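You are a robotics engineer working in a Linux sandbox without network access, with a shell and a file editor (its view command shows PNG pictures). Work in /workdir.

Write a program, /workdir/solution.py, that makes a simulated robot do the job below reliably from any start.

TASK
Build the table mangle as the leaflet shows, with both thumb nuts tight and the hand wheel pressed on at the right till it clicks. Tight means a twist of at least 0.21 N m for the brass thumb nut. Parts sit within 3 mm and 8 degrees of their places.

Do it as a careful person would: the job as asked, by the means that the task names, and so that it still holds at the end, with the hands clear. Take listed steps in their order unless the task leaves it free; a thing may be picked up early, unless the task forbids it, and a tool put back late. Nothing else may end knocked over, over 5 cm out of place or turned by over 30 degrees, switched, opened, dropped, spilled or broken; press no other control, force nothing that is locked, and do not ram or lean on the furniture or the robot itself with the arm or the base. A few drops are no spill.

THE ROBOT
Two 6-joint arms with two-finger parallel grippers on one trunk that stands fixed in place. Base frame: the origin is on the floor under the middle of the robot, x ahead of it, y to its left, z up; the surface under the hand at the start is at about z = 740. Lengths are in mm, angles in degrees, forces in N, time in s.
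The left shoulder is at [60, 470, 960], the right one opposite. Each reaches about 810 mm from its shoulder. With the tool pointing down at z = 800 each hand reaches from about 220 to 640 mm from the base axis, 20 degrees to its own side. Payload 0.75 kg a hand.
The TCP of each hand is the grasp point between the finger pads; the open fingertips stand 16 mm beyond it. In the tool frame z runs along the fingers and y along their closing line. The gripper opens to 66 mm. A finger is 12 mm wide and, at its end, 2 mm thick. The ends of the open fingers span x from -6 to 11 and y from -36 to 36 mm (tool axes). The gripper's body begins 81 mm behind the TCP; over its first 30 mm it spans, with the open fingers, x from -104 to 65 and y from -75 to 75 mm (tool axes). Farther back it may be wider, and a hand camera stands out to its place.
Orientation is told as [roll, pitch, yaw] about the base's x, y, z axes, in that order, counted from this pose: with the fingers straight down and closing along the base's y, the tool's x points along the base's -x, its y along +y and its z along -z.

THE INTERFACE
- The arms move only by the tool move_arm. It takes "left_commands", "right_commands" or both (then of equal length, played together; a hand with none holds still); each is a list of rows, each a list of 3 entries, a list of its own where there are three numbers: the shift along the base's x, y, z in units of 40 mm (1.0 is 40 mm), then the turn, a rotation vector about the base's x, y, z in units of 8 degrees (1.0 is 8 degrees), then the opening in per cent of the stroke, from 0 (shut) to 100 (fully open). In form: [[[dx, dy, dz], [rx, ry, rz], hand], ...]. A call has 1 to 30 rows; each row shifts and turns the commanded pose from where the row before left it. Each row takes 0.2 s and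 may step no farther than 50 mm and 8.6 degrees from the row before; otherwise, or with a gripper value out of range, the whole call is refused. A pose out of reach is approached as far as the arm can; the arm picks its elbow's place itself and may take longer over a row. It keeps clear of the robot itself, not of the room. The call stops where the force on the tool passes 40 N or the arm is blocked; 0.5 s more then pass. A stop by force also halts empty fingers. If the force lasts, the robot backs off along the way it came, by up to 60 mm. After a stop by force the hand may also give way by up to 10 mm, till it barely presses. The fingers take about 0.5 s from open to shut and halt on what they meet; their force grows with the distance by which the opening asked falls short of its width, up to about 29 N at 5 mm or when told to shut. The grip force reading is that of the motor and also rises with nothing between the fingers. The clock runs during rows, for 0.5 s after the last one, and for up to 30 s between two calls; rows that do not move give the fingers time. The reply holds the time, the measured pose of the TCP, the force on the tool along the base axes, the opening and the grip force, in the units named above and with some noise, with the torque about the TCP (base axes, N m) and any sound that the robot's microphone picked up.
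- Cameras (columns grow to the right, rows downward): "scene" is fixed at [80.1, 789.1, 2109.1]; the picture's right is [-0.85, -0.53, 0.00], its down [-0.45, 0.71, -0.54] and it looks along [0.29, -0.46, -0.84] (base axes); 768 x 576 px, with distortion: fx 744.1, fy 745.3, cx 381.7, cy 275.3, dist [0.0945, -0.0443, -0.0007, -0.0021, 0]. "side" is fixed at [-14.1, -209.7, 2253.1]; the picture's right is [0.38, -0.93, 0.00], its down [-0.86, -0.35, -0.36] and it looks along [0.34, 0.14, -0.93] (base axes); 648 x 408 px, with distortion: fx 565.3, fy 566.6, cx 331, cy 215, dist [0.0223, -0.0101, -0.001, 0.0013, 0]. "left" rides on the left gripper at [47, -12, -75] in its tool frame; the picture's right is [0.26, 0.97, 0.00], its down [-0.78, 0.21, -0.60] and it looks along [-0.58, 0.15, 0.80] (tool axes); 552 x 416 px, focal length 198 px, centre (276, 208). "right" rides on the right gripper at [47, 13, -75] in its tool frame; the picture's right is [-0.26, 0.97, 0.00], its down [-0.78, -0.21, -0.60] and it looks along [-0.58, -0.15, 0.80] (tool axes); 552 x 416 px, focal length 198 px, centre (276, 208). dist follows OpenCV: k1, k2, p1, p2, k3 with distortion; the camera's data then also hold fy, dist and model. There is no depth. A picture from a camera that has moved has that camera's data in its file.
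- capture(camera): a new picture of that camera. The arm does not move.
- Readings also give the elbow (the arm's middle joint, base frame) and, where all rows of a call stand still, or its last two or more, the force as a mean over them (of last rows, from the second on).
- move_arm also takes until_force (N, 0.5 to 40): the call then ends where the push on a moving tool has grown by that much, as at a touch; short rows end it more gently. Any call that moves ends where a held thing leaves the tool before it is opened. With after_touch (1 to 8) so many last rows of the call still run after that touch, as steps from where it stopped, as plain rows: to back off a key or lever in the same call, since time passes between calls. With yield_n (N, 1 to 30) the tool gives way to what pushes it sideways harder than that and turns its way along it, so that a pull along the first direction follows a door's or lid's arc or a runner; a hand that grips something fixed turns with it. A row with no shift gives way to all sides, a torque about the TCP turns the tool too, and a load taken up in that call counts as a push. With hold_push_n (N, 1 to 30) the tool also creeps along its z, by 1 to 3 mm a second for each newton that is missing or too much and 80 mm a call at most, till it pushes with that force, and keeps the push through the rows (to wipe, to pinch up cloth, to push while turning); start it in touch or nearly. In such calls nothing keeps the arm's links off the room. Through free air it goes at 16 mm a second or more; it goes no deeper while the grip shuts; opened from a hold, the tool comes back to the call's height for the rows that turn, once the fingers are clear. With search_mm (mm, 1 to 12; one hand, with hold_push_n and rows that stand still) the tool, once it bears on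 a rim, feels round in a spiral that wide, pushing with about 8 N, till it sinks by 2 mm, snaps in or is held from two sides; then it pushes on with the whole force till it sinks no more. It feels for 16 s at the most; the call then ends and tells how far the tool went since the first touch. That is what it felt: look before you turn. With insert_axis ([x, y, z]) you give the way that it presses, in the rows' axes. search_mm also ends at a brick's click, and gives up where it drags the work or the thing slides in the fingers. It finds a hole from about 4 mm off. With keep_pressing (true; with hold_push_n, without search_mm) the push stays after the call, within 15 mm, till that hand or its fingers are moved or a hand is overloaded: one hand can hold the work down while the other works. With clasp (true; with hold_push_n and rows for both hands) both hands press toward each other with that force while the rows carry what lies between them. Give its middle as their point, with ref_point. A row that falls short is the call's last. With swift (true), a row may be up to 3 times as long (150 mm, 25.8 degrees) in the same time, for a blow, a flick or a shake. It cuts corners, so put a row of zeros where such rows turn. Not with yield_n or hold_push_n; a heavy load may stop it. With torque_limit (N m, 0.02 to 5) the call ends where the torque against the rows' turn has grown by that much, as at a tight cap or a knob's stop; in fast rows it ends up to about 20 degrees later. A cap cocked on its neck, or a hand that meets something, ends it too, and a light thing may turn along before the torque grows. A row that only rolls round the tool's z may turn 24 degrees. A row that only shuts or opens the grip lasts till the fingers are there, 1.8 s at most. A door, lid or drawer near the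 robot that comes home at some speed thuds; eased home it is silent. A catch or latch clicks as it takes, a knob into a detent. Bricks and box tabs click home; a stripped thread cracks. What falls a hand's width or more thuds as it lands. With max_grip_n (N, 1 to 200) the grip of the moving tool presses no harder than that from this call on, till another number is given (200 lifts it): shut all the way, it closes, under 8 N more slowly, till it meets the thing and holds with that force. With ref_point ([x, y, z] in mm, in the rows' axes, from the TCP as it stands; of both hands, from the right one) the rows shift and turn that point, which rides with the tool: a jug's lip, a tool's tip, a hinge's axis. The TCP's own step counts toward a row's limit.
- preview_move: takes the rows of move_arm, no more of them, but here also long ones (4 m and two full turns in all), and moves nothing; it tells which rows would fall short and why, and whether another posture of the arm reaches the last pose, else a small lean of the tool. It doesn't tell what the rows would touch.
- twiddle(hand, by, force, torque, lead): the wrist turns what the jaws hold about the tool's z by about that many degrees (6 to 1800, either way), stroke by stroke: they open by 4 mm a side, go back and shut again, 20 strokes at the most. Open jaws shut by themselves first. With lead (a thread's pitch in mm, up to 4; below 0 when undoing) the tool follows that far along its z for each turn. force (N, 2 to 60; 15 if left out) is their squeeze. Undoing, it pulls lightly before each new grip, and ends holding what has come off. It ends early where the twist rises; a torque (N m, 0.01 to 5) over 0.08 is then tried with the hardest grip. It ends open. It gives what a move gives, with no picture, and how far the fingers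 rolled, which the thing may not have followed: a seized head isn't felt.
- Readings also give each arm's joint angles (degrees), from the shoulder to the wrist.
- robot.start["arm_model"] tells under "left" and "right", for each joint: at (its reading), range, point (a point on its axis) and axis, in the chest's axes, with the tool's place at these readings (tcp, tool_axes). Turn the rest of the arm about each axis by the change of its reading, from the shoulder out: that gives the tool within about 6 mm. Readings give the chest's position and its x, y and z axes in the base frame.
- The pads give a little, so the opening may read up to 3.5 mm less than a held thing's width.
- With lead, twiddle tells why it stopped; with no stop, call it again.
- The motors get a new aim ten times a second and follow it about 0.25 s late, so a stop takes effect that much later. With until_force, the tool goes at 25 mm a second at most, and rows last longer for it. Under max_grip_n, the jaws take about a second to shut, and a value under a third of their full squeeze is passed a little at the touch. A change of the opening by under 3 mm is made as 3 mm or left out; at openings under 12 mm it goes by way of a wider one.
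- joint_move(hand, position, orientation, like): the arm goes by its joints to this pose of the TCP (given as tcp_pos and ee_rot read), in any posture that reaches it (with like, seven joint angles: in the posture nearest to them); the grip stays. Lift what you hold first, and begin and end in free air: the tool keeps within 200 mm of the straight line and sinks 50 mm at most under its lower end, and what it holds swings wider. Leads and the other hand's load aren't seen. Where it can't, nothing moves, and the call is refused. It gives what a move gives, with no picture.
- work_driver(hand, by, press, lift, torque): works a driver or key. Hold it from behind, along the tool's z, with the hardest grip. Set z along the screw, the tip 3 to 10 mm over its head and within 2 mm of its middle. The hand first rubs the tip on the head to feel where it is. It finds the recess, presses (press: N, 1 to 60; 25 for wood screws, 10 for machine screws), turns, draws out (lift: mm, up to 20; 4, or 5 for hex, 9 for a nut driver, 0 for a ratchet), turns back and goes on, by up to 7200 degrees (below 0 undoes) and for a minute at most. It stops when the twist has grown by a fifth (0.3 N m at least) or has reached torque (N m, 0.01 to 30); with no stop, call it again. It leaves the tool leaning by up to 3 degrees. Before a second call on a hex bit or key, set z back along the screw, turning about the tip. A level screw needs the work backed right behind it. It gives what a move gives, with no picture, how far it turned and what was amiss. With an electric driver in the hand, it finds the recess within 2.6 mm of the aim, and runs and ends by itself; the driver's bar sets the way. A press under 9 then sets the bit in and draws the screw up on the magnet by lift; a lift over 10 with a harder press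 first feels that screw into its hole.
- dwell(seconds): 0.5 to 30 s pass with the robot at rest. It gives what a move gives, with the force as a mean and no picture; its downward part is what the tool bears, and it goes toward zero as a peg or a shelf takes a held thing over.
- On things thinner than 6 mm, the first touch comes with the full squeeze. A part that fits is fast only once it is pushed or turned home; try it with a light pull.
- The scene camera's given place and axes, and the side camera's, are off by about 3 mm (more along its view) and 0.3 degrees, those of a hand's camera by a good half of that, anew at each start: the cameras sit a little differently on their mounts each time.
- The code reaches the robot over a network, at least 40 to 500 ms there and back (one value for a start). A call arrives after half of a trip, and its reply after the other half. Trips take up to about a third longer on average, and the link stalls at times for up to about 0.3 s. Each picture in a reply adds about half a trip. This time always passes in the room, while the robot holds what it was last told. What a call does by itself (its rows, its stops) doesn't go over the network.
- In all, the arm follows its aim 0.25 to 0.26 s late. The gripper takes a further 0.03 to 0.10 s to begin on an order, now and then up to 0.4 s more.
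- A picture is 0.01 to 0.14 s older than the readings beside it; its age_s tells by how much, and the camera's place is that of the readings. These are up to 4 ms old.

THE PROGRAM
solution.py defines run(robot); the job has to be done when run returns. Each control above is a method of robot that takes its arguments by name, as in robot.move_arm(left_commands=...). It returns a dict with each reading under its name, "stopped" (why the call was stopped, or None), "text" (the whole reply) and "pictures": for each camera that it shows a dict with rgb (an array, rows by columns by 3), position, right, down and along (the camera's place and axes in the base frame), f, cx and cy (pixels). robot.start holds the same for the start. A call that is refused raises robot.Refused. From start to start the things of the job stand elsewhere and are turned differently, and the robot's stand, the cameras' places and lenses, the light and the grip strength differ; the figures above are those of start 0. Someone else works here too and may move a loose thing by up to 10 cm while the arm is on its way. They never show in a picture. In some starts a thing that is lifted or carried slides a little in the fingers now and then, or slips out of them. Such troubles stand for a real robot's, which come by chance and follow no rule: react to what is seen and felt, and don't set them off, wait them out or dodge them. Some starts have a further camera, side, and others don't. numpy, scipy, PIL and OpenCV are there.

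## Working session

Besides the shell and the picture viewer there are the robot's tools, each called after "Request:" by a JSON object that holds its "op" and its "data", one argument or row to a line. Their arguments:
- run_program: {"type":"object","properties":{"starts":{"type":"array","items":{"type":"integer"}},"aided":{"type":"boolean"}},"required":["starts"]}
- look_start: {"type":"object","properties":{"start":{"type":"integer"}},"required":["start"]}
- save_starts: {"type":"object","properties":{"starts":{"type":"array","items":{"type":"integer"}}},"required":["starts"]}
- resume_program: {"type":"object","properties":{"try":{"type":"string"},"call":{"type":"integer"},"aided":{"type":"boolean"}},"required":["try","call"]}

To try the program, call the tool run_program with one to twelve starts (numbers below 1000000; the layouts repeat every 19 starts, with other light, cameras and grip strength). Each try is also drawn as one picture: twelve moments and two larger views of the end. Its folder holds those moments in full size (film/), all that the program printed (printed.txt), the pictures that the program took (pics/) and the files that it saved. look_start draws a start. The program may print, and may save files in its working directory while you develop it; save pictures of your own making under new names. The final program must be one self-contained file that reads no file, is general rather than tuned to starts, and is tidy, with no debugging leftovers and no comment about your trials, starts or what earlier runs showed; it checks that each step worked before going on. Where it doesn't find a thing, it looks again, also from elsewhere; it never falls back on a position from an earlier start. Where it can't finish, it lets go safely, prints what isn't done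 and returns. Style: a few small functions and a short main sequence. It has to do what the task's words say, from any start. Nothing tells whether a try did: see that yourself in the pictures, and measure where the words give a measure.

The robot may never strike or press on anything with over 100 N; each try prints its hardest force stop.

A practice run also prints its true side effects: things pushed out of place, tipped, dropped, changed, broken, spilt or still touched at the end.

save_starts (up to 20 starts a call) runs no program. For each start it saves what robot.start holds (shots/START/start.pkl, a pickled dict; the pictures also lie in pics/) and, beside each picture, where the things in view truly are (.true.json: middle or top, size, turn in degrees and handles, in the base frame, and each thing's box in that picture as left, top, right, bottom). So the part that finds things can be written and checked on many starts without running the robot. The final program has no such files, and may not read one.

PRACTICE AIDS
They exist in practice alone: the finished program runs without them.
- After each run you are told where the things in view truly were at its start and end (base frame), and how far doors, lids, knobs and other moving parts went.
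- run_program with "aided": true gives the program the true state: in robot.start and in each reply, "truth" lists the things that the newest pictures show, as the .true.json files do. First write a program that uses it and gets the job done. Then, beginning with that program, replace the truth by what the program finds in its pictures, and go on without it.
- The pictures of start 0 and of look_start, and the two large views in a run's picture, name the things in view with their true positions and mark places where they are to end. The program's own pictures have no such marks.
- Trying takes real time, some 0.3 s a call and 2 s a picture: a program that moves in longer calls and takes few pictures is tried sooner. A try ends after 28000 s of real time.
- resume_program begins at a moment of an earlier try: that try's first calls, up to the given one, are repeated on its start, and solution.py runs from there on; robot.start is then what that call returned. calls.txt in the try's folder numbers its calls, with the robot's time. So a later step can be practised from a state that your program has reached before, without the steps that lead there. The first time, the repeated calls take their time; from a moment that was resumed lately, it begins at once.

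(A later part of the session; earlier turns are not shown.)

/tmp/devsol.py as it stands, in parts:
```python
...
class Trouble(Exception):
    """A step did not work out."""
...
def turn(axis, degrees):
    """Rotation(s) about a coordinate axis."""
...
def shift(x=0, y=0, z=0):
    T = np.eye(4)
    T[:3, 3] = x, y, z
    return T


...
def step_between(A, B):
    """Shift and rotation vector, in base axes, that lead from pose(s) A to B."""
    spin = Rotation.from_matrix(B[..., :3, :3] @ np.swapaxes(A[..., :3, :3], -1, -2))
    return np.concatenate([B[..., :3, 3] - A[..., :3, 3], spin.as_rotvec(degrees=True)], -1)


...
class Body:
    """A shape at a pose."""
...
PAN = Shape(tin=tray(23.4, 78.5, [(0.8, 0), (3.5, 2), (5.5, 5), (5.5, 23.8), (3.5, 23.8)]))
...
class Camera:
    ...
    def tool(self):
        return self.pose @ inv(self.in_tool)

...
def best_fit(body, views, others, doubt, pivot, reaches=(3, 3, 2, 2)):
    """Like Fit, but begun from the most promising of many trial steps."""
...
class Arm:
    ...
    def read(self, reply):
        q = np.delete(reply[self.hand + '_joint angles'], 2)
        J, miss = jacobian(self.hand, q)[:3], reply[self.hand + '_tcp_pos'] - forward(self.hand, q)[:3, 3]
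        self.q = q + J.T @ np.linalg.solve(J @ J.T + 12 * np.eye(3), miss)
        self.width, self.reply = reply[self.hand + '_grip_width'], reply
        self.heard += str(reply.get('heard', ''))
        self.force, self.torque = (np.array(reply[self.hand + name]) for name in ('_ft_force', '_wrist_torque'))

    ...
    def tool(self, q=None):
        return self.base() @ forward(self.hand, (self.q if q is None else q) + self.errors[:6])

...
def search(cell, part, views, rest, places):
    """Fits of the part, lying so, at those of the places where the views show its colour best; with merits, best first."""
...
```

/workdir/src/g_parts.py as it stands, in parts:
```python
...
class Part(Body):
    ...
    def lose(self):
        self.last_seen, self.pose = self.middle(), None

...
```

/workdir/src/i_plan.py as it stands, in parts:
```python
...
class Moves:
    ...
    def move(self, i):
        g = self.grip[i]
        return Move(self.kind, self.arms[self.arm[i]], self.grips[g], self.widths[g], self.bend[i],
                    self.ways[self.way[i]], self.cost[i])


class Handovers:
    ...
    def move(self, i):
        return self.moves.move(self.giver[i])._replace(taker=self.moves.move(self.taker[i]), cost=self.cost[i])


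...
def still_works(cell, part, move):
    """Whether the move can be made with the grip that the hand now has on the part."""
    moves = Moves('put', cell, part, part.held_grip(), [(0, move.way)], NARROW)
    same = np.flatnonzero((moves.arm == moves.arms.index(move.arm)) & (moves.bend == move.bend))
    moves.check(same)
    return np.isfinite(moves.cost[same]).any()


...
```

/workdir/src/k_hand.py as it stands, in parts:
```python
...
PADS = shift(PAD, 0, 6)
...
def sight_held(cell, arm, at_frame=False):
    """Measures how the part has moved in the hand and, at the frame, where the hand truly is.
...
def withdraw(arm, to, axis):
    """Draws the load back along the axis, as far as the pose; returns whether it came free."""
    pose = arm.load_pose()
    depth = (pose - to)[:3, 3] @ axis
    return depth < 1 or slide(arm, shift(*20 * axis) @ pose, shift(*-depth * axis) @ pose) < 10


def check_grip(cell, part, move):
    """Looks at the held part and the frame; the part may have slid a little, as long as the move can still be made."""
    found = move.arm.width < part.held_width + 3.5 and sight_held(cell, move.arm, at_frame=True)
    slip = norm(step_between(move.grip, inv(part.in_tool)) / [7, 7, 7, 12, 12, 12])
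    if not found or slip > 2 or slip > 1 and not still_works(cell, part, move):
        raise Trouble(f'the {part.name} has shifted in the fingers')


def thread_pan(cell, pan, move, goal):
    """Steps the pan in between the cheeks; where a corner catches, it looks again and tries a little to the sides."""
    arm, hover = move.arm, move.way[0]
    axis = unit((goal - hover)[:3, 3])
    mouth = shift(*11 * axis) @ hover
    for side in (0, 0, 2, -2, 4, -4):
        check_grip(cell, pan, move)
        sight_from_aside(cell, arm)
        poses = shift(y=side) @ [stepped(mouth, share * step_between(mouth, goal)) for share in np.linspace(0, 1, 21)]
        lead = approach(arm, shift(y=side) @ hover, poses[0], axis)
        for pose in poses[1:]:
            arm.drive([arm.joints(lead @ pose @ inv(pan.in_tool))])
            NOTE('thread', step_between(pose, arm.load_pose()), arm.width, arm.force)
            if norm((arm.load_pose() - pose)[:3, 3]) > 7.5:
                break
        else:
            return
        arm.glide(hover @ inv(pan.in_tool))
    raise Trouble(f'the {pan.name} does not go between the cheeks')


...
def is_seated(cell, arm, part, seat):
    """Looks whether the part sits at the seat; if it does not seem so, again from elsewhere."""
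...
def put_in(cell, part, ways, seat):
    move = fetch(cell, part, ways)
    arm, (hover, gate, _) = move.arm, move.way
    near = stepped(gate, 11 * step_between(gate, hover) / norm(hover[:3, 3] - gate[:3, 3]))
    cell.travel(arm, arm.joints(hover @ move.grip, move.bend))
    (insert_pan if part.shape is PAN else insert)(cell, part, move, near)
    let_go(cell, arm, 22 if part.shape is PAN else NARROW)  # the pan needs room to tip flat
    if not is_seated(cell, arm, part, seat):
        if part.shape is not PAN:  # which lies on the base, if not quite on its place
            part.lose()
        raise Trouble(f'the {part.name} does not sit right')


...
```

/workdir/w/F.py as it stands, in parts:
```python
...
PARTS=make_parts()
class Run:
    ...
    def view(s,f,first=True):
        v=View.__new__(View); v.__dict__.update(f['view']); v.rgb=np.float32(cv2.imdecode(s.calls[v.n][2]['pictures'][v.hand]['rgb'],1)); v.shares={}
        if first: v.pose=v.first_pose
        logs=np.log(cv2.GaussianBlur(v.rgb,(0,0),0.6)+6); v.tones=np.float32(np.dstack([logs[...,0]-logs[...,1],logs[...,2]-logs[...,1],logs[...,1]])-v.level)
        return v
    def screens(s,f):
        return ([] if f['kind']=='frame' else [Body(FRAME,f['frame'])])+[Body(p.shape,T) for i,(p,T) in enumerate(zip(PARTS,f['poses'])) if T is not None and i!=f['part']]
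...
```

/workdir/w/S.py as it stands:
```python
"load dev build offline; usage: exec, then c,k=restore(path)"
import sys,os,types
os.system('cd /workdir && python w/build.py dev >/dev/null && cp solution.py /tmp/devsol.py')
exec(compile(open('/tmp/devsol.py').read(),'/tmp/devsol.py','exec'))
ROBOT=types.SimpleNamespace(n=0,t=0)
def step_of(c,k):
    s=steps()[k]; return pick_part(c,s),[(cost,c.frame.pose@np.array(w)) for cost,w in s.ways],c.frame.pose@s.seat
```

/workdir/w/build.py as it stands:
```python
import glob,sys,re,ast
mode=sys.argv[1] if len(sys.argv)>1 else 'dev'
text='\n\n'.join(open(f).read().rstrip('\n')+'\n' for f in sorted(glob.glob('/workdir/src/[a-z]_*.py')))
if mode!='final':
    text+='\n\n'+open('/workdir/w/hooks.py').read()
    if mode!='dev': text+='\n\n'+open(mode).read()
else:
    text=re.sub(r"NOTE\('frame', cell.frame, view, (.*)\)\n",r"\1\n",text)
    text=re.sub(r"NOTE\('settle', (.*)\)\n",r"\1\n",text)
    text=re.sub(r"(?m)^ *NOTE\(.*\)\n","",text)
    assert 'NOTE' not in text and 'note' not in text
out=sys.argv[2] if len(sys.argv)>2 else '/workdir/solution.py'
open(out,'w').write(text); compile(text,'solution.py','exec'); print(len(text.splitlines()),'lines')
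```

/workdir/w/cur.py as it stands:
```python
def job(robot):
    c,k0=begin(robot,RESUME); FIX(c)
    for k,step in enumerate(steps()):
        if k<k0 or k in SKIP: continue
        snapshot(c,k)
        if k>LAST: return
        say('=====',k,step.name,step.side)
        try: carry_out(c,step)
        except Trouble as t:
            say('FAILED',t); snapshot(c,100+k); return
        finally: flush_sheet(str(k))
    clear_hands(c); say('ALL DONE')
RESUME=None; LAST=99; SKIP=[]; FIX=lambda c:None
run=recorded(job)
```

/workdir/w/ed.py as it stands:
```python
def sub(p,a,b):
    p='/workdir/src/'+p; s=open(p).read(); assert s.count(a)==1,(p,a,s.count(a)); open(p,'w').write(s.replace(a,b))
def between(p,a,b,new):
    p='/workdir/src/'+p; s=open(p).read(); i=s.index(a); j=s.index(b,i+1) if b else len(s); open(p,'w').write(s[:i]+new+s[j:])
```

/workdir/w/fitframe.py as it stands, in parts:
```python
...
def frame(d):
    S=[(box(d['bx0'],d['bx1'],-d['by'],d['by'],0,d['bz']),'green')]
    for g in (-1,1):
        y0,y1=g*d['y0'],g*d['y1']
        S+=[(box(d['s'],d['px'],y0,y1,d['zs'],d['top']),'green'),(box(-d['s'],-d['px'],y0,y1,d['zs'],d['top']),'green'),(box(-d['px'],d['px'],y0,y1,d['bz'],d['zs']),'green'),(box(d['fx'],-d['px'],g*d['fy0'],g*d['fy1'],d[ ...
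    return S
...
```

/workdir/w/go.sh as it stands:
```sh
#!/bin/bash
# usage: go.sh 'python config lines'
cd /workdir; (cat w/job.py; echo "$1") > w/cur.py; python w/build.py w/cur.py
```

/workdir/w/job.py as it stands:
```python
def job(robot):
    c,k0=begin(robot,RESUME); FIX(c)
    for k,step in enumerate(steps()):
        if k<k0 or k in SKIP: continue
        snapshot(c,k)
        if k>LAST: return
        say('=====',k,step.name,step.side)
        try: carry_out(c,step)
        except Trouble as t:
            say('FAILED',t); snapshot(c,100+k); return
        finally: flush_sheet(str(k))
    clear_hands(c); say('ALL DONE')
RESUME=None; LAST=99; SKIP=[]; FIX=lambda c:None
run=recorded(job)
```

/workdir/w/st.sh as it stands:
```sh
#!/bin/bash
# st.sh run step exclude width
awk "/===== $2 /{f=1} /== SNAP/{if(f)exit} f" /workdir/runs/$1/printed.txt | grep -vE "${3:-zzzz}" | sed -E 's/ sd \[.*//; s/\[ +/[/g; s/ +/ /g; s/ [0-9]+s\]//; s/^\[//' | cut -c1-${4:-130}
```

```bash
cd /workdir && w/st.sh 084_start197 2 'search' 130 | awk '$1>=490' | head -75;  w/st.sh 084_start197 1 'search|slide' 130 | head -30; ls runs/084_start197
```

```text
the bearing does not sit right
498 flat bearing left 0.32 157 [-1.7 -1.4 1.9 0. 0. -1. ]
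498 propped bearing left 0.42 203 [-0.1 -0.1 0. -0.3 0. -0.2]
498 merits [166, 161, 177, 171] 173 486 [394.3 382.4 765.8] [393.3 379.3 766.1]
504 flat bearing left 0.26 96 [0.7 0.3 -0.7 -0. -0. 3.3]
504 propped bearing left 0.44 141 [-1.1 0.5 -1.6 -4.7 -0.3 -1.9]
504 merits [84, 75, 58, 70] 162 361 [729.3 296.7 764.1] [729.2 318.7 780.5]
520 flat bearing right 0.35 151 [0.8 3.7 -0.6 0.1 -0. -5.1]
520 propped bearing right 0.49 221 [-0.3 0. -0.1 -0.3 0.4 -0.1]
520 merits [-1, 0, 0, -5] 105 422 [775.3 -335.3 757.6] [781.4 -333.9 757.9]
526 flat bearing right 0.41 197 [9.9 -5.3 0.8 0.1 0. 1.5]
526 propped bearing right 0.41 156 [-0.1 -0.2 0.3 1. 3.1 -0. ]
526 merits [23, 2, 8, -8] 25 475 [789.2 -227.3 754.5] [790.7 -232.4 773.2]
537 flat bearing left 0.50 249 [-3. 10.6 0.6 -0. 0.2 -8.5]
537 propped bearing left 0.51 220 [-0.3 -0.6 0.2 1.5 -0.6 -1.3]
537 merits [209, 149, 222, 182] 225 486 [389. 527.5 764.4] [389.6 527.6 770.4]
559 flat bearing left 0.36 193 [-2.4 -6.5 -0.6 0. 0. -6.8]
559 propped bearing left 0.58 212 [-2.1 0.8 0.7 3.8 -0.4 -2.7]
559 merits [49, 40, 26] 148 521 [655.9 304.9 753.2] [659.5 302. 756.5]
567 flat bearing left 0.41 148 [4.7 1.8 -0.6 0.1 -0.2 9.6]
567 propped bearing left 0.46 165 [-0.3 -0.2 0.2 0.9 0.2 -0.6]
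567 merits [-12, 17, 69, 30] 118 350 [725. 275.4 763.3] [726.2 273.2 767.6]
580 flat bearing left 0.35 143 [6.4 -4.1 0.2 -0. 0. -4.8]
580 propped bearing left 0.40 154 [0.3 0.2 -0.4 -0.8 0.6 0.1]
580 merits [112, 98, 89, 117] 127 396 [754.2 341.3 765. ] [768.9 361.5 760.4]
586 flat bearing left 0.36 140 [-0.8 4. -1.3 -0. -0.2 -9.6]
586 propped bearing left 0.48 189 [-0.1 0. 0.1 -0.1 0.3 0. ]
586 merits [90, 97, 90, 104] 127 374 [411.5 413. 763.4] [409.1 418.9 763.5]
602 flat bearing left 0.33 130 [6. -2.3 -2. -0. 0. -3.8]
602 propped bearing left 0.50 166 [0.4 -2.2 0.1 0.8 0.3 -1.5]
602 merits [81, 26, 68, 57] 138 384 [732.8 280.1 762.7] [728.1 277. 762.3]
606 flat bearing left 0.18 55 [4.6 7.8 -0.2 0. 0. -8.1]
606 propped bearing left 0.30 68 [-0.2 1.4 1.8 7.9 -6.9 -1. ]
606 merits [31, 7, 26, 4] 39 288 [414.3 413.8 764.6] [418.4 414.7 765. ]
615 flat bearing right 0.33 134 [4.2 5.3 0.4 -0.2 -0. -3.9]
615 propped bearing right 0.40 191 [-0.2 0.3 0.3 3.1 0.4 0.5]
615 merits [-24, -12, 12, -18] 62 397 [779.6 -334.4 753.3] [778.2 -334.2 762.6]
624 flat bearing left 0.33 102 [8.8 5.1 -0.3 0.1 0.2 -3.1]
624 propped bearing left 0.63 146 [-0.6 0.1 0.8 -0.5 -4.1 0.1]
624 merits [-46, -7, -42] 124 295 [671.4 371.2 757.9] [670.6 316.3 751.1]
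637 flat bearing right 0.33 133 [10.7 -1. 0.6 -0.1 -0. -2.4]
637 propped bearing right 0.51 224 [-0.1 -0. -0. -0.1 0.2 -0.1]
637 merits [30, -2, 14, 6] 106 389 [786.6 -333.5 754.3] [785.9 -331.4 757.5]
637 take:r c2.0 w25 t55 az23^ L2 z23
643 loose bearing right 0.43 115 [-8.3 -1.8 -0.9 -0. -0. -3.4]
the bearing was not where it had been
662 flat bearing right 0.44 200 [15.1 2.1 1.2 0.1 -0.1 6.4]
662 propped bearing right 0.42 192 [-0.2 0.3 1.1 -0.4 1.1 0.3]
662 merits [-1, -6, 20, -13] 23 447 [786.6 -219.3 754. ] [787.9 -218.6 747.2]
687 flat bearing left 0.42 109 [6.7 9.1 -0.4 0.1 -0.2 -3.8]
687 propped bearing left 0.55 106 [1.6 -0.9 1.8 -1.8 -5.9 -1. ]
687 merits [17] -5 252 [656.1 320.2 757.8] [660.8 303.8 753.5]
700 flat bearing left 0.36 179 [-2.3 -14.1 0.4 0.1 -0. -5.2]
700 propped bearing left 0.50 158 [0. -1.9 1.1 8.2 1. 0.1]
700 merits [132, 89, 103, 96] 160 489 [728. 279.3 765.2] [726. 279.7 760.5]
711 flat bearing right 0.24 113 [2.4 -4.1 1.6 0. -0.1 -6.4]
711 propped bearing right 0.47 203 [-4.3 -4.3 -0.2 3.1 -0.1 -16.6]
711 merits [6, -1, 1, -20] 98 463 [781.7 -390.7 755.3] [788.3 -416.1 752.8]
720 flat bearing left 0.37 133 [5.3 -0.2 -0. 0. -0. -0.1]
720 propped bearing left 0.42 144 [-2.5 0.1 0. 0.6 -0.8 -9.8]
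720 merits [82] 130 348 [726. 278.8 764.7] [726.7 279.4 761.4]
the bearing was not found
735 flat bearing right 0.34 138 [7.3 5. 0.8 -0.2 0. -9. ]
735 propped bearing right 0.47 185 [-0.1 2.6 -0.1 0.9 -0.2 9. ]
735 merits [19, -9, 21, 4] 89 395 [780. -335.9 753.6] [777.2 -335.3 760.9]
746 flat bearing left 0.35 152 [-7. -3.5 0.6 0. 0.1 4.4]
746 propped bearing left 0.38 195 [-0.2 -0. 0.2 -0.7 2.1 0. ]
746 merits [112, 57, 65, 100] 119 425 [390.9 386.3 765.3] [391. 385.7 765.5]
750 flat bearing left 0.36 189 [-3.3 -2.2 1.9 0. -0.1 3.7]
750 propped bearing left 0.32 149 [-0.1 -1. -1.4 4.2 -0.5 -0.4]
750 merits [79, 54, 105, 84] 66 517 [397.4 413.2 765.7] [396.5 411.7 772.2]
756 flat bearing left 0.50 128 [-2.5 3.6 1. 0.1 -0.5 -22.7]
756 propped bearing left 0.53 176 [-0. 0.1 0.5 -0.4 -0.2 -0.1]
756 merits [-32, -13, 60, -19] 154 246 [389.8 368.6 764.8] [388.9 372.2 760.1]
767 flat bearing right 0.38 139 [9.3 5.7 -0.2 0. -0.2 3.6]
206 ===== 1 bearing -1
206 take:l c1.1 w25 t54 az-15v L25 z0
215 loose bearing left 0.69 176 [0.1 1.6 -0.5 0.1 -0. -3. ]
216 settle [1.1 1. 0. -0.5 -0.2 -0.9]
217 glide [1. 0.7 -0.8 -0.1 0. 0.1]
218 loose bearing left 0.65 172 [-0.9 0.2 0.2 0.1 -0. 0.2]
219 settle [1.1 0.6 -0.4 0. -0. 0.3]
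220 width 24.4 25.0 33.5 [0.5 1.3 -0.4 0. -0.1 0.4]
221 held bearing left 0.61 108 [-0. -0.6 0.1 -0. -0. 0.7]
223 held bearing left 0.82 143 [-0. 0. 0. -0. -0. -0.]
223 put:l c2.8 w25 t54 az-0v L2 z50
231 held bearing left 0.55 96 [0. 0. 0. 0. 0.1 -0. ]
231 frame left 0.73 193 [-0.2 -0.4 -0.6 -0.1 0. -0. ]
235 held bearing left 0.57 100 [-0. 0. -0. 0. 0.1 -0.1]
235 frame left 0.83 206 [0. -0. -0.3 -0.1 -0.1 0. ]
239 approach [-0.9 -0.7 -0.8 0.2 0. -0.3] [0. 0. 0.]
246 poke
252 held bearing left 0.59 104 [-0. 0. -0. 0. 0. -0.]
252 frame left 0.70 175 [-0. -0.1 0. 0. -0. -0.1]
256 approach [-1.8 0.1 -3.2 0.4 0.3 -0.1] [0. 0. 0.]
260 approach [0.3 -0.6 3.2 -0.1 0. 0.1] [1.2 -0.1 2.2]
268 poke
274 held bearing left 0.62 109 [0. -0. 0. 0. 0.1 -0.1]
274 frame left 0.71 177 [0. 0.1 -0.2 -0. -0. -0. ]
278 approach [-0.5 -0.7 0.4 -0.2 0. 0. ] [0. 0. 0.]
299 nudge 1.5 [-0.2 0.4 -4.9 -0.1 0.2 0. ] [-1.3 1.3 1.2]
302 frame left 0.57 201 [0.4 -0.1 0.2 -0. 0.1 0.1]
302 misfit [1.3 0.3]
306 frame left 0.72 340 [0.1 -0.3 -0.1 0.1 -0. -0. ]
306 seat bearing left 0.69 43 [0.1 0.7 -0.3 0. 1.2 1.1]
calls.txt
film
film.png
fits.pkl
log_00.pkl
log_01.pkl
log_02.pkl
log_03.pkl
pics
printed.txt
sheet_0.jpg
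sheet_1.jpg
sheet_2.jpg
sheet_2b.jpg
sheet_2bb.jpg
sheet_2bbb.jpg
sheet_2bbbb.jpg
sheet_2bbbbb.jpg
sheet_2bbbbbb.jpg
snap_0.pkl
snap_1.pkl
snap_102.pkl
snap_2.pkl
solution.py
```

View /workdir/runs/084_start197/sheet_2.jpg

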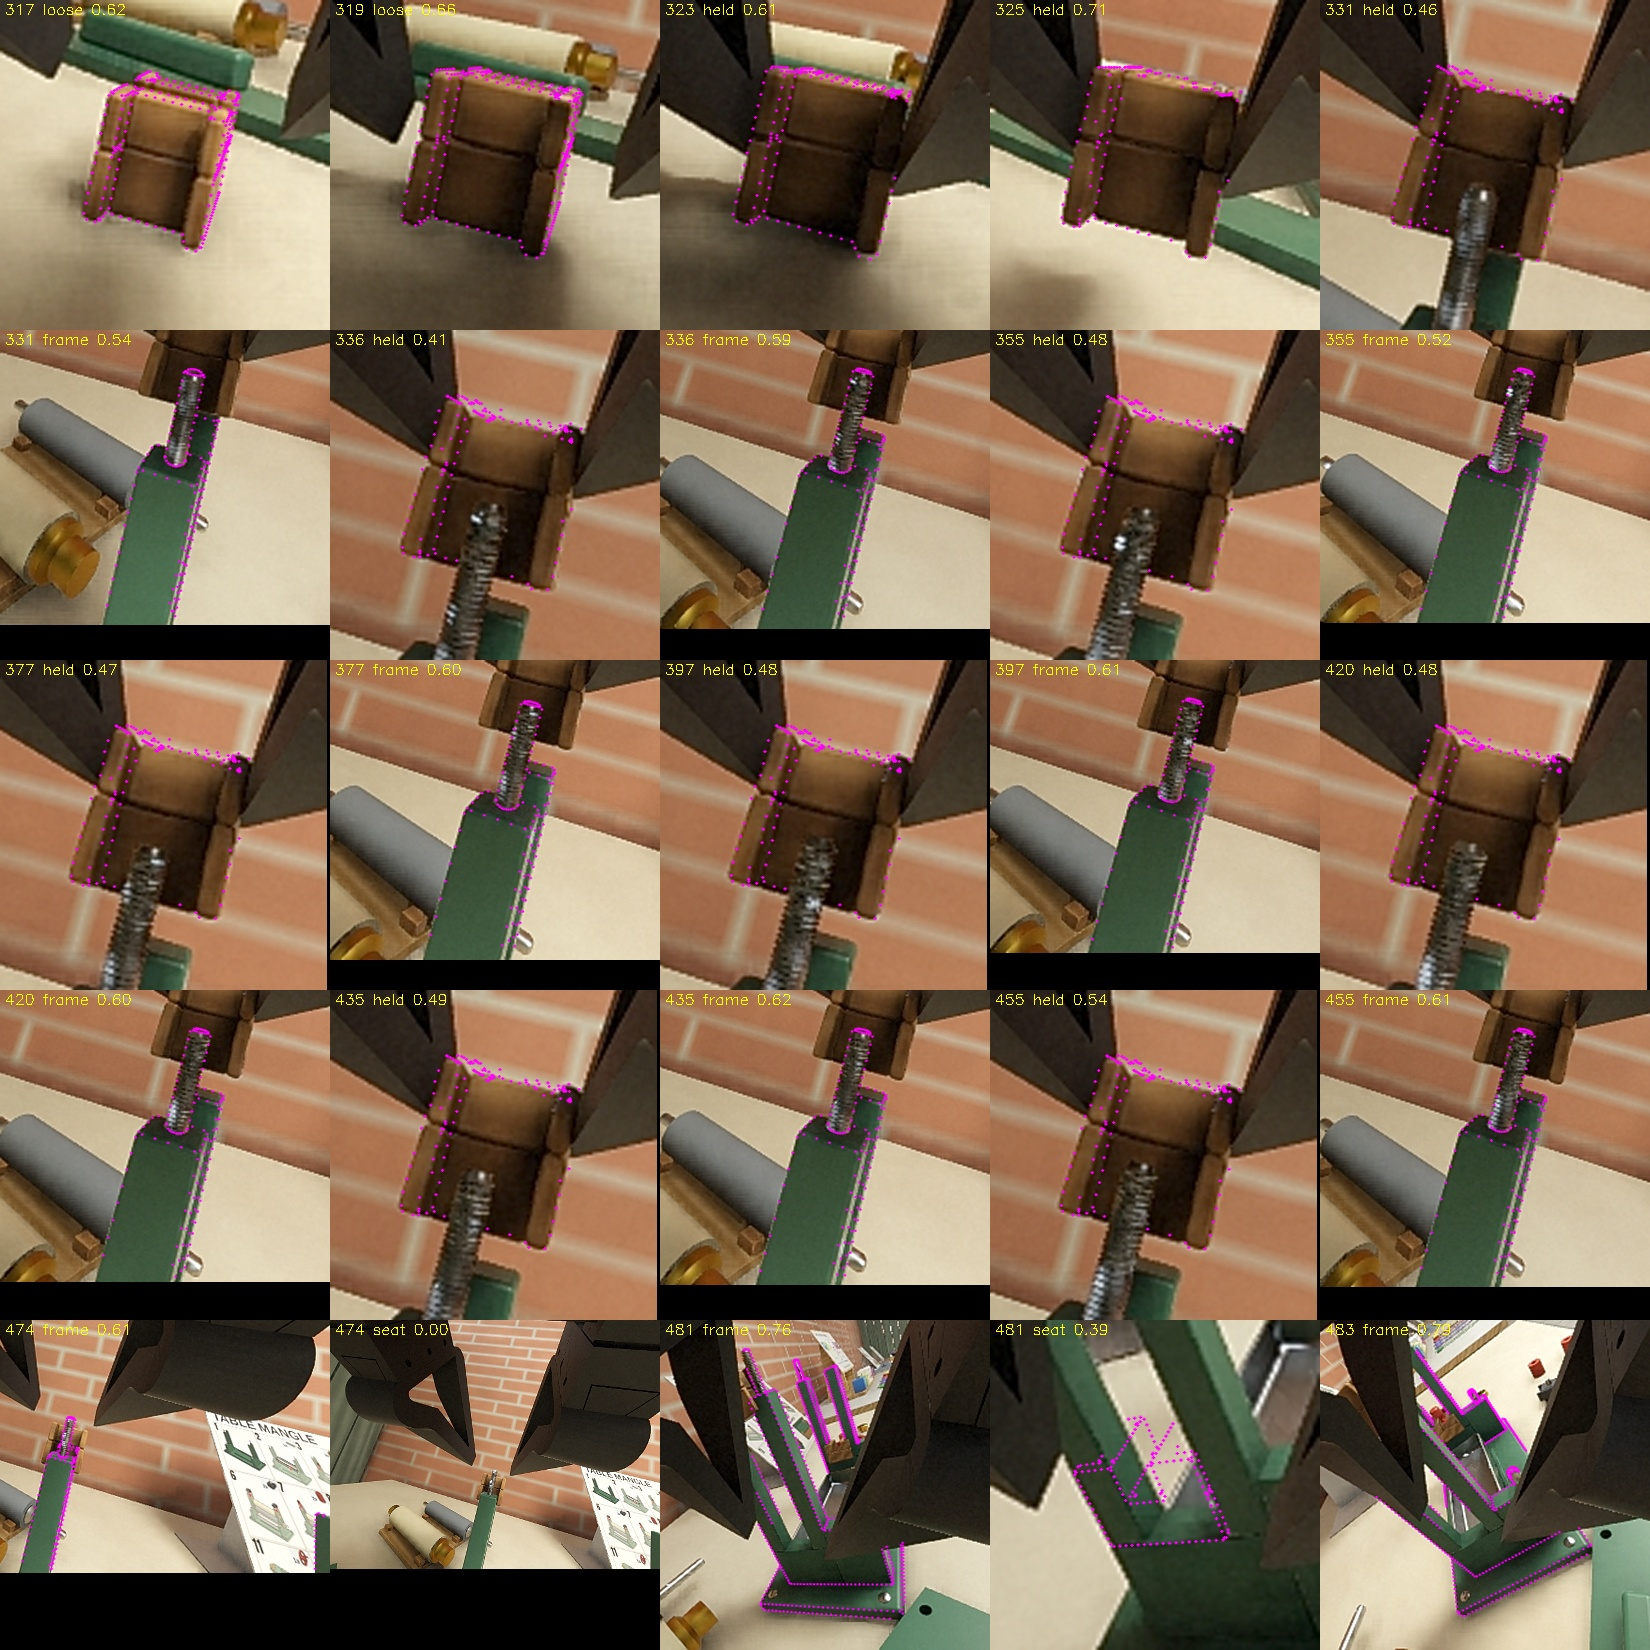

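```bash
cd /workdir && w/st.sh 084_start197 2 'search' 130 | awk '$1>=463 && $1<=490' | head -40; cat > /tmp/t7.py <<'E'
exec(open('/workdir/w/F.py').read())
R=Run('084_start197'); H={f['n']:f for f in R.fits if f['kind']=='held'}
part=PARTS[H[323]['part']]
v=R.view(H[323]); in_tool=inv(v.tool())@H[323]['pose']
for n in (325,331,336,355):
    v=R.view(H[n]); sc=R.screens(H[n]); pivot=v.tool()@PADS; out=[]
    for a in range(-10,26,5):
        f=best_fit(Body(part.shape,pivot@turn(Y,a)@inv(pivot)@v.tool()@in_tool),[v],sc,np.array([4,0.4,4,1,0.1,1]),pivot); out.append(f'{a}: {f.score:.2f} {f.met} {f.step[[0,2]]}')
    print(n,*out,sep=' | ')
E
python /tmp/t7.py; grep -hE ' held .* \[' runs/0{75,84}_*/printed.txt | python -c "
import sys,re,numpy as np
for l in sys.stdin:
    m=re.search(r'held (.*?) (left|right) (\S+) (\d+) \[(.*?)\]',l)
    s=np.array(m[5].split(),float)
    if np.linalg.norm(s[:3])>2.2 or abs(s[4])>2.5: print(m[1],m[3],m[4],s)
"
```

```text
463 slide 113.5 113.6 [-0.7 -1. 113.5 -0.1 -0.1 0.1] [0.8 -2.2 0.9]
464 slide 112.0 111.6 [-0.4 -0.9 112. -0.1 -0.1 0.1] [1.8 -0.5 1.7]
465 slide 109.9 109.6 [-0.6 -1. 109.9 -0. -0.2 0. ] [2. -1.8 0.5]
466 slide 109.2 107.6 [-0.3 -0.9 109.2 0. -0.1 0. ] [0.9 -1.3 2.2]
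467 slide 108.8 105.6 [-0.2 -1.1 108.8 -0.1 -0.3 -0.1] [-3.8 0.6 4.3]
468 poke
469 slide 21.5 13.5 [-0.4 -0.1 -21.5 0.6 0.7 0. ] [6.1 -3.7 -5.3]
474 frame left 0.61 129 [0. -0.1 -0. 0. 0. -0. ]
474 seat bearing left 0.00 0 [0. 0. 0. 0. 0. 0.]
474 enough 0.75
481 frame left 0.76 434 [0.3 -0.1 -0.2 -0. 0. -0. ]
481 seat bearing left 0.39 65 [2.7 1.1 4.1 -0.5 -1.3 0.9]
481 enough 0.73
483 frame left 0.79 419 [0.1 0.1 -0.2 -0.1 0. 0. ]
483 seat bearing left 0.47 84 [4.1 1.2 5.5 0.6 -0.1 1.9]
483 enough 0.74
484 frame left 0.80 405 [0. 0.1 -0.3 0. 0.1 -0. ]
484 seat bearing left 0.54 97 [4.1 1.4 5.6 0.2 0.1 2.5]
484 enough 0.74
486 frame left 0.75 491 [0.1 0. -0.2 -0. 0. -0. ]
486 seat bearing left 0.38 66 [2.8 0.2 4.8 -1.4 2. -1.2]
486 enough 0.74
488 frame left 0.74 277 [0.5 -0.1 -0.1 -0. 0. -0.1]
488 seat bearing left 0.45 67 [-5.8 -1.1 2.9 -2.2 -2.8 1.6]
488 enough 0.73
325 | -10: 0.49 84 [0.2 1.2] | -5: 0.60 113 [-0.5  1.6] | 0: 0.69 122 [-0.9  1.2] | 5: 0.75 82 [-1.2  1.9] | 10: 0.62 68 [-1.6  2.2] | 15: 0.62 69 [-1.8  2.6] | 20: 0.47 95 [-2.6  4.3] | 25: 0.51 82 [-5.2  3.8]
331 | -10: 0.46 80 [5.8 2.2] | -5: 0.38 69 [-4.8 -4. ] | 0: 0.49 90 [6.4 2.8] | 5: 0.56 119 [4.7 2.2] | 10: 0.68 99 [5.1 4.3] | 15: 0.76 111 [4.9 5.1] | 20: 0.81 121 [4.5 5.7] | 25: 0.62 144 [4.2 6.1]
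336 | -10: 0.43 85 [4.5 4.3] | -5: 0.45 100 [9.9 3.9] | 0: 0.44 45 [-5.1 -0.5] | 5: 0.51 112 [5.6 4.3] | 10: 0.71 103 [5.2 4. ] | 15: 0.75 110 [4.8 4.9] | 20: 0.72 65 [4.4 5.7] | 25: 0.57 110 [4.3 5.8]
355 | -10: 0.45 80 [-3.4 -1.6] | -5: 0.45 101 [10.4  4.1] | 0: 0.42 72 [-3.4 -1.2] | 5: 0.47 104 [5.7 4.1] | 10: 0.66 95 [4.9 4.7] | 15: 0.74 108 [4.9 4.6] | 20: 0.73 111 [4.6 5.3] | 25: 0.58 134 [4.4 5.7]
buffer 0.71 44 [ 1.  -0.4 -2.7 -0.4 -4.7 -0.2]
top bar 0.74 73 [ 0.7 -0.  -0.4 -0.4 -5.7  0.4]
thumb nut 0.61 45 [-0.7 -0.1  0.1  0.2  4.8 -0.4]
drip pan 0.59 77 [-3.2 -0.4  1.3  1.5  3.3 -0.4]
drip pan 0.39 31 [-0.4  0.3  2.3 -0.1  4.6  0.7]
drip pan 0.51 58 [-0.3  0.2  0.6  0.1  3.  -1.1]
buffer 0.58 39 [ 1.2 -0.3 -2.3  0.1 -0.3 -0.2]
top bar 0.65 71 [ 2.3  0.   6.  -0.1  0.2  0.3]
thumb nut 0.69 60 [-0.2  0.  -0.3 -0.2  3.1  0.2]
grey roller 0.75 69 [-1.2  0.4  1.9 -0.1 -3.   0.2]
bearing 0.70 144 [ 1.4 -0.   2.4 -0.3  0.   0.3]
pressure block 0.82 129 [-1.   0.1  2.1  0.6  1.5 -0.7]
feed board 0.81 100 [ 0.7 -0.1  1.9  0.1  4.3 -0. ]
drip pan 0.62 44 [-0.7  0.4  2.9 -1.4  0.7  0.4]
drip pan 0.41 25 [-1.3  0.1  5.3 -1.2 -3.  -0. ]
buffer 0.73 48 [ 1.2 -0.4 -2.8  0.1 -5.8 -0.1]
thumb nut 0.58 53 [-0.8  0.1  0.6  0.2  5.3 -0.5]
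drip pan 0.51 48 [-1.8 -0.1  5.3  0.  -0.1  0.3]
bearing 0.45 65 [ 0.3 -0.   0.1  0.4  4.8  0.3]
grey roller 0.80 66 [ 0.2  0.   1.8  0.1 -4.1  0.1]
pressure block 0.61 79 [-0.4  0.1  3.5  0.5  4.3  0.1]
top bar 0.57 56 [ 3.2 -0.2  2.6 -0.1  3.9  0.5]
drip pan 0.30 34 [ 0.8 -0.2 -4.9 -0.1  3.5  1.2]
drip pan 0.31 27 [ 5.2 -0.7  2.8  0.1  1.1 -1.3]
thumb nut 0.53 39 [-0.3 -0.  -0.6  0.1  7.9 -0.1]
thumb nut 0.53 42 [-1.9  0.1  0.5  0.2  5.4 -0.5]
thumb nut 0.69 43 [ 2.2 -0.7 -4.4  0.2  2.3  0.2]
buffer 0.56 45 [-4.5 -0.1 -3.7  0.2 -2.8 -0.2]
buffer 0.71 52 [ 1.  -0.3 -2.  -0.1 -1.2 -0.4]
bearing 0.72 137 [ 0.1 -0.1  0.2 -0.3 -4.5  0.6]
buffer 0.57 36 [ 1.1 -0.3 -2.   0.1 -0.2 -0. ]
buffer 0.62 41 [ 1.3 -0.5 -2.3 -0.1 -1.1 -0. ]
bearing 0.75 126 [-1.1  0.1  2.5  0.3  8.3 -0.2]
grey roller 0.70 67 [-0.1 -0.   2.1 -0.  -3.9  0. ]
cream roller 0.77 110 [-0.1  0.   2.   0.2 -3.7  0. ]
thumb nut 0.55 30 [-1.9 -0.1  1.7  0.   0.9 -0.2]
feed board 0.62 40 [ 0.7 -0.1 -0.6 -0.6  3.7 -0.3]
thumb nut 0.67 40 [ 0.4 -0.1 -0.3 -0.3 -6.8 -0.4]
thumb nut 0.67 40 [ 2.3 -0.6 -3.6  0.1  2.6 -0.1]
bearing 0.47 57 [ 0.  -0.2 -0.3 -0.2  4.   0.3]
buffer 0.59 38 [ 1.6 -0.4 -3.4 -0.1 -1.  -0. ]
bearing 0.46 67 [ 4.9  0.2  2.5  0.2 10.5  0.2]
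```

```bash
cd /workdir && cat > /tmp/t8.py <<'E'
import sys,re,numpy as np,glob
np.set_printoptions(precision=1,suppress=True,linewidth=200)
tot=0;clean=0
for f in sorted(glob.glob('/workdir/runs/0[678]*/printed.txt')):
    acc=None;name=None;ev=[];first=None;last=None
    def flush():
        global tot,clean
        if name in('bearing','pressure block') and put:
            tot+=1
            if ev or np.linalg.norm(acc[:3])>2.2 or abs(acc[4])>3: print(f[14:26],name[:7],put,acc[[0,2,4]],'pokes at',ev)
            else: clean+=1
    put=None
    for l in open(f):
        if ' width ' in l or '=====' in l:
            flush(); acc=None;ev=[];put=None;name=None
        m=re.search(r'held (.*?) (left|right) (\S+) (\d+) \[(.*?)\]',l)
        if m:
            name=m[1]; acc=np.zeros(6) if acc is None else acc+np.array(m[5].split(),float)
        m=re.search(r'put:(. )c\S+ (w\S+ t\S+)',l)
        if m: put=m[1]+m[2]
        m=re.search(r'\] approach \[(.*?)\]',l)
        if m: first=None; z0=float(m[1].split()[2])
        m=re.search(r'\] slide (\S+) (\S+)',l)
        if m:
            last=float(m[1])
            if first is None: first=float(m[2])+2-z0
        if '] poke' in l and first: ev.append(round(first-last,1))
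    flush()
print(tot,clean)
E
python /tmp/t8.py; sed -n 1,64p src/d_models.py | grep -n -A6 -E '^FRAME|^BEARING|^BLOCK|def slid' | cut -c1-200 | head -40
```

```text
060_start110 bearing l w25 t48 [1.1 2.1 0.4] pokes at []
061_start113 bearing l w25 t59 [-0.5  0.8  5. ] pokes at [18.6, 9.1, 7.0, 17.1, 6.8, 8.1, 17.6, 16.4, 5.6]
061_start118 bearing l w25 t54 [0.2 0.6 3. ] pokes at [7.6]
061_start118 pressur l w25 t54 [1.9 1.9 1.6] pokes at []
061_start120 bearing l w25 t54 [0.  0.  0.1] pokes at [6.7, 7.3]
061_start120 pressur l w25 t54 [0.1 0.  0. ] pokes at [46.2]
061_start121 bearing l w25 t54 [-0.3  0.5  1.7] pokes at [6.6, 7.0]
061_start121 bearing l w25 t54 [0.  0.  0.3] pokes at [7.6]
061_start123 bearing l w25 t48 [0.  0.  0.3] pokes at [7.9]
063_start124 bearing l w25 t54 [0.  0.  0.1] pokes at [7.1]
063_start124 bearing l w25 t54 [-0.3  0.4  3.3] pokes at [16.1, 8.3, 19.5]
063_start125 bearing l w25 t54 [-0.2 -0.2 -0.3] pokes at [9.2]
063_start126 bearing l w25 t48 [0.  0.  0.1] pokes at [7.4]
063_start126 pressur l w25 t54 [-0.3  0.8  3.3] pokes at [0.7]
063_start127 bearing l w25 t54 [-0.4  0.6  3.5] pokes at []
063_start131 bearing l w25 t48 [ 0.2 -0.2  3.4] pokes at []
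063_start134 bearing l w25 t54 [0.  0.  0.1] pokes at [7.5]
066_start138 bearing l w25 t58 [-0.2  0.5  4. ] pokes at [7.4, 7.0, 8.8, 15.5, 5.9, 8.6, 17.9, 16.8, 7.0]
066_start138 bearing l w25 t48 [ 0.   0.  -0.2] pokes at [7.5]
066_start138 pressur l w25 t24 [-0.8 -0.4 -4.3] pokes at []
066_start139 bearing l w25 t54 [0.  0.1 0.1] pokes at [7.6]
066_start140 bearing l w25 t54 [0.  0.2 0.3] pokes at [7.1]
066_start142 bearing l w25 t48 [ 0.   0.  -0.1] pokes at [7.8]
066_start142 pressur l w25 t54 [6.3 3.7 0. ] pokes at []
066_start142 pressur l w25 t54 [ 2.5  1.  -0.4] pokes at []
066_start148 pressur l w25 t72 [-0.1 -0.1  0.3] pokes at [35.4]
075_start158 bearing l w25 t54 [0.  0.  0.5] pokes at [7.3, 7.2, 7.1]
075_start158 bearing l w25 t48 [0. 0. 0.] pokes at [7.7]
075_start159 bearing l w25 t54 [0.  0.  0.1] pokes at [7.5, 6.8, 7.1]
075_start162 bearing l w25 t54 [ 0.   0.  -0.2] pokes at [7.6, 7.7]
075_start163 bearing l w25 t48 [1.4 2.4 0. ] pokes at []
075_start163 pressur l w25 t30 [-1.   2.1  1.5] pokes at []
075_start165 pressur l w25 t54 [0.  0.  0.3] pokes at [41.0]
075_start166 bearing l w25 t48 [0.4 0.1 4.8] pokes at []
075_start169 bearing r w25 t54 [-0.1  0.  -0.2] pokes at [8.9]
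075_start169 pressur l w25 t54 [0.  0.  0.2] pokes at [13.1]
084_start184 bearing l w25 t48 [ 0.1  0.2 -4.4] pokes at []
084_start186 pressur l w25 t72 [ 0.   0.  -0.2] pokes at [13.3]
084_start188 pressur l w25 t54 [0. 0. 0.] pokes at [12.7]
084_start190 pressur r w25 t54 [-0.2  0.   0.3] pokes at [12.0]
084_start195 bearing l w25 t54 [ 0.  -0.3  4.1] pokes at []
084_start196 pressur l w25 t54 [0.  0.  0.1] pokes at [12.8, 13.2, 12.6]
084_start197 bearing l w25 t54 [0.  0.  0.3] pokes at [7.0, 7.0]
084_start197 bearing l w25 t54 [ 4.9  2.5 10.4] pokes at [9.1, 9.8, 9.4, 10.5, 4.7, 9.3, 10.5]
258 214
36:FRAME = Shape(1.5, green=[box(-69.7, 49.3, -124.6, 124.6, 1.3, 10.4), *mirrored(box(-26.4, 26.4, 87.2, 102.9, 10.4, 49.5), Y),
37-                          *mirrored(box(-63.7, -26.4, 87.2, 102.9, 10.4, 66.6), Y),
38-                          *both_ways(box(12.6, 26.4, 87.2, 102.9, 49.5, 166.3))],
39-              steel=[*mirrored(rod(3.85, 66.6, 80.4, -52, 95), Y), *mirrored(rod(3.85, 80.4, 83.8, -52, 95, 2.6), Y),
40-                     rod(2.7, 166.3, 191, -19.5, 95), rod(2.7, 166.3, 191, 19.5, -95)])
41-LEAFLET_ZONE = Shape(white=[np.vstack([box(95, 450, -620, 50, 0, 0), box(260, 450, -620, 50, 280, 280)])])
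42-OFF_TABLE = Shape(air=[box(-500, -264, -900, 900, -9, 99), *mirrored(box(-500, 500, 648, 900, -9, 99), Y)])
--
46:BEARING = Shape(1, wood=[box(-11.9, 11.9, -8.75, 8.75, 0, 14.8), *mirrored(box(-17.8, 17.8, 8.75, 12.45, 0, 14.8), Y),
47-                         *mirrored(box(5.7, 11.9, -8.75, 8.75, 14.8, 26.7), X),
48-                         *both_ways(box(5.7, 17.8, 8.75, 12.45, 14.8, 26.7))])
49-GREY_ROLLER = Shape(grey=[axle(20, -75, 75)], steel=[axle(4.9, -137, 111), axle(3.5, -141, -137, 4.9),
50-                                                      *mirrored(axle(12.3, 75, 81, 4.9), Y)])
51-CREAM_ROLLER = Shape(brass=[*mirrored(axle(11.8, 75, 103), Y), *mirrored(axle(16.9, 75, 82), Y),
52-                            *mirrored(axle(16.9, 82, 85.8, 11.8), Y)], cream=[axle(20, -75.2, 75.2)])
--
54:BLOCK = Shape(1, black=[box(-11.9, 11.9, -8.8, 8.8, 0, 19.4), *mirrored(box(-17.9, 17.9, 8.8, 12.5, 5.7, 19.4), Y)],
55-              steel=[rod(3.85, 19.4, 25.5), rod(3.85, 25.5, 28.9, tip=2.6)])
56-BUFFER = Shape(0.5, red=[rod(10.9, 0, 24.4)], hole=[rod(4.5, 0, 24.4)])
57-BAR = Shape(1, green=[box(-28.1, 28.1, -111.9, 111.9, 0, 8.1), box(-8, 8, -47, 47, 8.1, 25.5)],
58-            hole=[rod(3.6, 0, 8.1, -19.5, 95), rod(3.6, 0, 8.1, 19.5, -95)])
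59-NUT = Shape(0.6, brass=[rod(7.85, 0, 6.2), rod(13.4, 6.2, 17.1)], hole=[rod(3, 0, 17.1)])
60-BOARD = Shape(1, wood=[box(-21, 21, -110.2, 110.2, 0, 11.8)], hole=mirrored(rod(4.6, 0, 11.8, 0, 95), Y))
```

```bash
cd /workdir && python - <<'E'
exec(open('/workdir/w/ed.py').read())
between('k_hand.py','def check_grip(cell, part, move):','def thread_pan(','''def check_grip(cell, part, move):
    """Looks at the held part and the frame. A heavy part may have slid more, as it is hard to lift away from there."""
    found = move.arm.width < part.held_width + 3.5 and sight_held(cell, move.arm, at_frame=True)
    slip = norm(step_between(move.grip, inv(part.in_tool)) / [7, 7, 7, 12, 12, 12])
    if not found or slip > (2 if part.weight > 2 else 1) or slip > 1 and not still_works(cell, part, move):
        raise Trouble(f'the {part.name} has shifted in the fingers')


''')
sub('k_hand.py','shift(*20 * axis) @ pose','shift(*25 * axis) @ pose')
sub('k_hand.py','''    if not is_seated(cell, arm, part, seat):
        if part.shape is not PAN:  # which lies on the base, if not quite on its place
            part.lose()
        raise Trouble(f'the {part.name} does not sit right')
''','''    left_at = part.pose
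    if not is_seated(cell, arm, part, seat):
        stuck = norm((left_at - gate)[:3, 3]) < 22 < 2 * norm((left_at - seat)[:3, 3]) and is_seated(cell, arm, part, left_at)
        if not stuck and part.shape is not PAN:  # which lies on the base, if not quite on its place
            part.lose()
        raise Trouble(f'the {part.name} does not sit right')
''')
E
w/go.sh "RESUME='/workdir/runs/084_start197/snap_2.pkl'; LAST=2
def FIX(c):
    F={f['n']:f for f in pickle.load(open('/workdir/runs/084_start197/fits.pkl','rb')) if f['kind']=='held'}
    f=F[323]; p=c.parts[f['part']]; a=c.arms['left']
    for x in c.arms.values(): x.read(c.robot.dwell(seconds=0.5)); x.forget_aim()
    a.opening=0; a.load=p; p.in_tool=inv(F[455]['tool'])@F[455]['pose']; p.held_width=25; p.pose=a.load_pose(); say(xyz(p.pose))
    G=globals(); old={k:G[k] for k in('put_down','fetch','insert')}; tr=Cell.travel
    def fetch(cell,part,ways): return Move('put',a,inv(p.in_tool),25,1,ways[0][1],0)
    def insert(*x): G.update(old); Cell.travel=tr
    G.update(put_down=lambda c:None,fetch=fetch,insert=insert); Cell.travel=lambda *x:None
"
```

```text
2419 lines
```

Request:
{"op": "resume_program", "data": {
  "try": "084_start197",
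  "call": 469
}}

```text
start 197: the program ran to its end; ended at 606 s after 14 calls; force stops 0; side effects: none; picture: runs/085_start197/film.png
truly, at the start (base frame, mm): drip pan middle [434.0, -296.0, 752.0], turned -84.0 degrees; wooden bearing middle [392.0, 286.0, 753.0], turned -94.0 degrees; pressure block middle [454.0, 86.0, 754.0], turned -107.0 degrees; rubber buffer middle [368.0, -106.0, 752.0], turned -67.0 degrees; wooden bearing middle [412.0, 210.0, 753.0], turned -108.0 degrees; pressure block middle [444.0, -14.0, 754.0], turned -116.0 degrees; rubber buffer middle [429.0, -107.0, 752.0], turned -113.0 degrees; grey roller middle [782.0, 300.0, 768.0], turned 159.0 degrees; cream roller middle [708.0, 343.0, 768.0], turned -21.0 degrees; top bar middle [540.0, 311.0, 753.0], turned -122.0 degrees; feed board middle [393.0, 459.0, 746.0], turned -85.0 degrees; brass thumb nut middle [532.0, -160.0, 748.0], turned -64.0 degrees; brass thumb nut middle [606.0, -300.0, 748.0], turned -74.0 degrees; hand wheel middle [633.0, -205.0, 757.0], turned -66.0 degrees
truly, at the end (base frame, mm): drip pan middle [589.0, 99.0, 764.0], turned -90.0 degrees; wooden bearing middle [590.0, 195.0, 803.0], turned -89.0 degrees; pressure block middle [454.0, 86.0, 754.0], turned -107.0 degrees; rubber buffer middle [368.0, -106.0, 752.0], turned -67.0 degrees; wooden bearing middle [590.0, 5.0, 803.0], turned -90.0 degrees; pressure block middle [444.0, -14.0, 754.0], turned -116.0 degrees; rubber buffer middle [429.0, -107.0, 752.0], turned -113.0 degrees; grey roller middle [782.0, 300.0, 768.0], turned 159.0 degrees; cream roller middle [708.0, 343.0, 768.0], turned -21.0 degrees; top bar middle [540.0, 311.0, 753.0], turned -122.0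 degrees; feed board middle [393.0, 459.0, 746.0], turned -85.0 degrees; brass thumb nut middle [532.0, -160.0, 748.0], turned -64.0 degrees; brass thumb nut middle [606.0, -300.0, 748.0], turned -74.0 degrees; hand wheel middle [633.0, -205.0, 757.0], turned -66.0 degrees; roller rest middle [747.0, 328.0, 748.0], turned -111.0 degrees
```

```bash
cd /workdir && head -3 runs/085_start197/printed.txt; w/st.sh 085_start197 2 'search|slide|enough' 130 | head -60
```

```text
[308 591s] [590.4 196.2 905.9   0.2  -0.1   0.3]
[308 591s] == SNAP 2
[308 591s] ===== 2 bearing 1
308 ===== 2 bearing 1
311 EVENT thud None
313 frame left 0.66 128 [-0.4 -0.1 0.5 -0.1 0.1 -0.1]
313 seat bearing left 0.00 0 [0. 0. 0. 0. 0. 0.]
320 frame left 0.78 293 [0.1 -0.1 -0. 0. 0. -0. ]
320 seat bearing left 0.80 136 [-0.4 0.9 0.7 0.8 0.1 0.5]
```

```bash
cd /workdir && w/go.sh "RESUME='/workdir/runs/084_start197/snap_2.pkl'; LAST=2
def FIX(c):
    F={f['n']:f for f in pickle.load(open('/workdir/runs/084_start197/fits.pkl','rb')) if f['kind']=='held'}
    f=F[323]; p=c.parts[f['part']]; a=c.arms['left']
    for x in c.arms.values(): x.read(c.robot.dwell(seconds=0.5)); x.forget_aim()
    a.opening=50; p.in_tool=inv(F[455]['tool'])@F[455]['pose']; p.pose=shift(590.4,196.2,905.9)
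    G=globals(); old={k:G[k] for k in('put_down','fetch','insert','let_go')}; tr=Cell.travel
    def fetch(cell,part,ways): return Move('put',a,inv(p.in_tool),25,1,ways[0][1],0)
    def let_go(*x): G.update(old); Cell.travel=tr
    G.update(put_down=lambda c:None,fetch=fetch,insert=lambda *x:None,let_go=let_go); Cell.travel=lambda *x:None
"
```

```text
2419 lines
```

Request:
{"op": "resume_program", "data": {
  "try": "084_start197",
  "call": 473
}}

```text
start 197: the program ran to its end; ended at 3330 s after 776 calls; force stops 0; side effects: none; picture: runs/086_start197/film.png
truly, at the start (base frame, mm): drip pan middle [434.0, -296.0, 752.0], turned -84.0 degrees; wooden bearing middle [392.0, 286.0, 753.0], turned -94.0 degrees; pressure block middle [454.0, 86.0, 754.0], turned -107.0 degrees; rubber buffer middle [368.0, -106.0, 752.0], turned -67.0 degrees; wooden bearing middle [412.0, 210.0, 753.0], turned -108.0 degrees; pressure block middle [444.0, -14.0, 754.0], turned -116.0 degrees; rubber buffer middle [429.0, -107.0, 752.0], turned -113.0 degrees; grey roller middle [782.0, 300.0, 768.0], turned 159.0 degrees; cream roller middle [708.0, 343.0, 768.0], turned -21.0 degrees; top bar middle [540.0, 311.0, 753.0], turned -122.0 degrees; feed board middle [393.0, 459.0, 746.0], turned -85.0 degrees; brass thumb nut middle [532.0, -160.0, 748.0], turned -64.0 degrees; brass thumb nut middle [606.0, -300.0, 748.0], turned -74.0 degrees; hand wheel middle [633.0, -205.0, 757.0], turned -66.0 degrees
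truly, at the end (base frame, mm): drip pan middle [589.0, 99.0, 764.0], turned -90.0 degrees; wooden bearing middle [591.0, 195.0, 909.0], turned -90.0 degrees; pressure block middle [454.0, 86.0, 754.0], turned -107.0 degrees; rubber buffer middle [368.0, -106.0, 752.0], turned -67.0 degrees; wooden bearing middle [590.0, 5.0, 803.0], turned -90.0 degrees; pressure block middle [444.0, -14.0, 754.0], turned -116.0 degrees; rubber buffer middle [429.0, -107.0, 752.0], turned -113.0 degrees; grey roller middle [782.0, 300.0, 768.0], turned 159.0 degrees; cream roller middle [708.0, 343.0, 768.0], turned -21.0 degrees; top bar middle [540.0, 311.0, 753.0], turned -122.0 degrees; feed board middle [393.0, 459.0, 746.0], turned -85.0 degrees; brass thumb nut middle [532.0, -160.0, 748.0], turned -64.0 degrees; brass thumb nut middle [606.0, -300.0, 748.0], turned -74.0 degrees; hand wheel middle [633.0, -205.0, 757.0], turned -66.0 degrees; roller rest middle [747.0, 328.0, 748.0], turned -111.0 degrees
```

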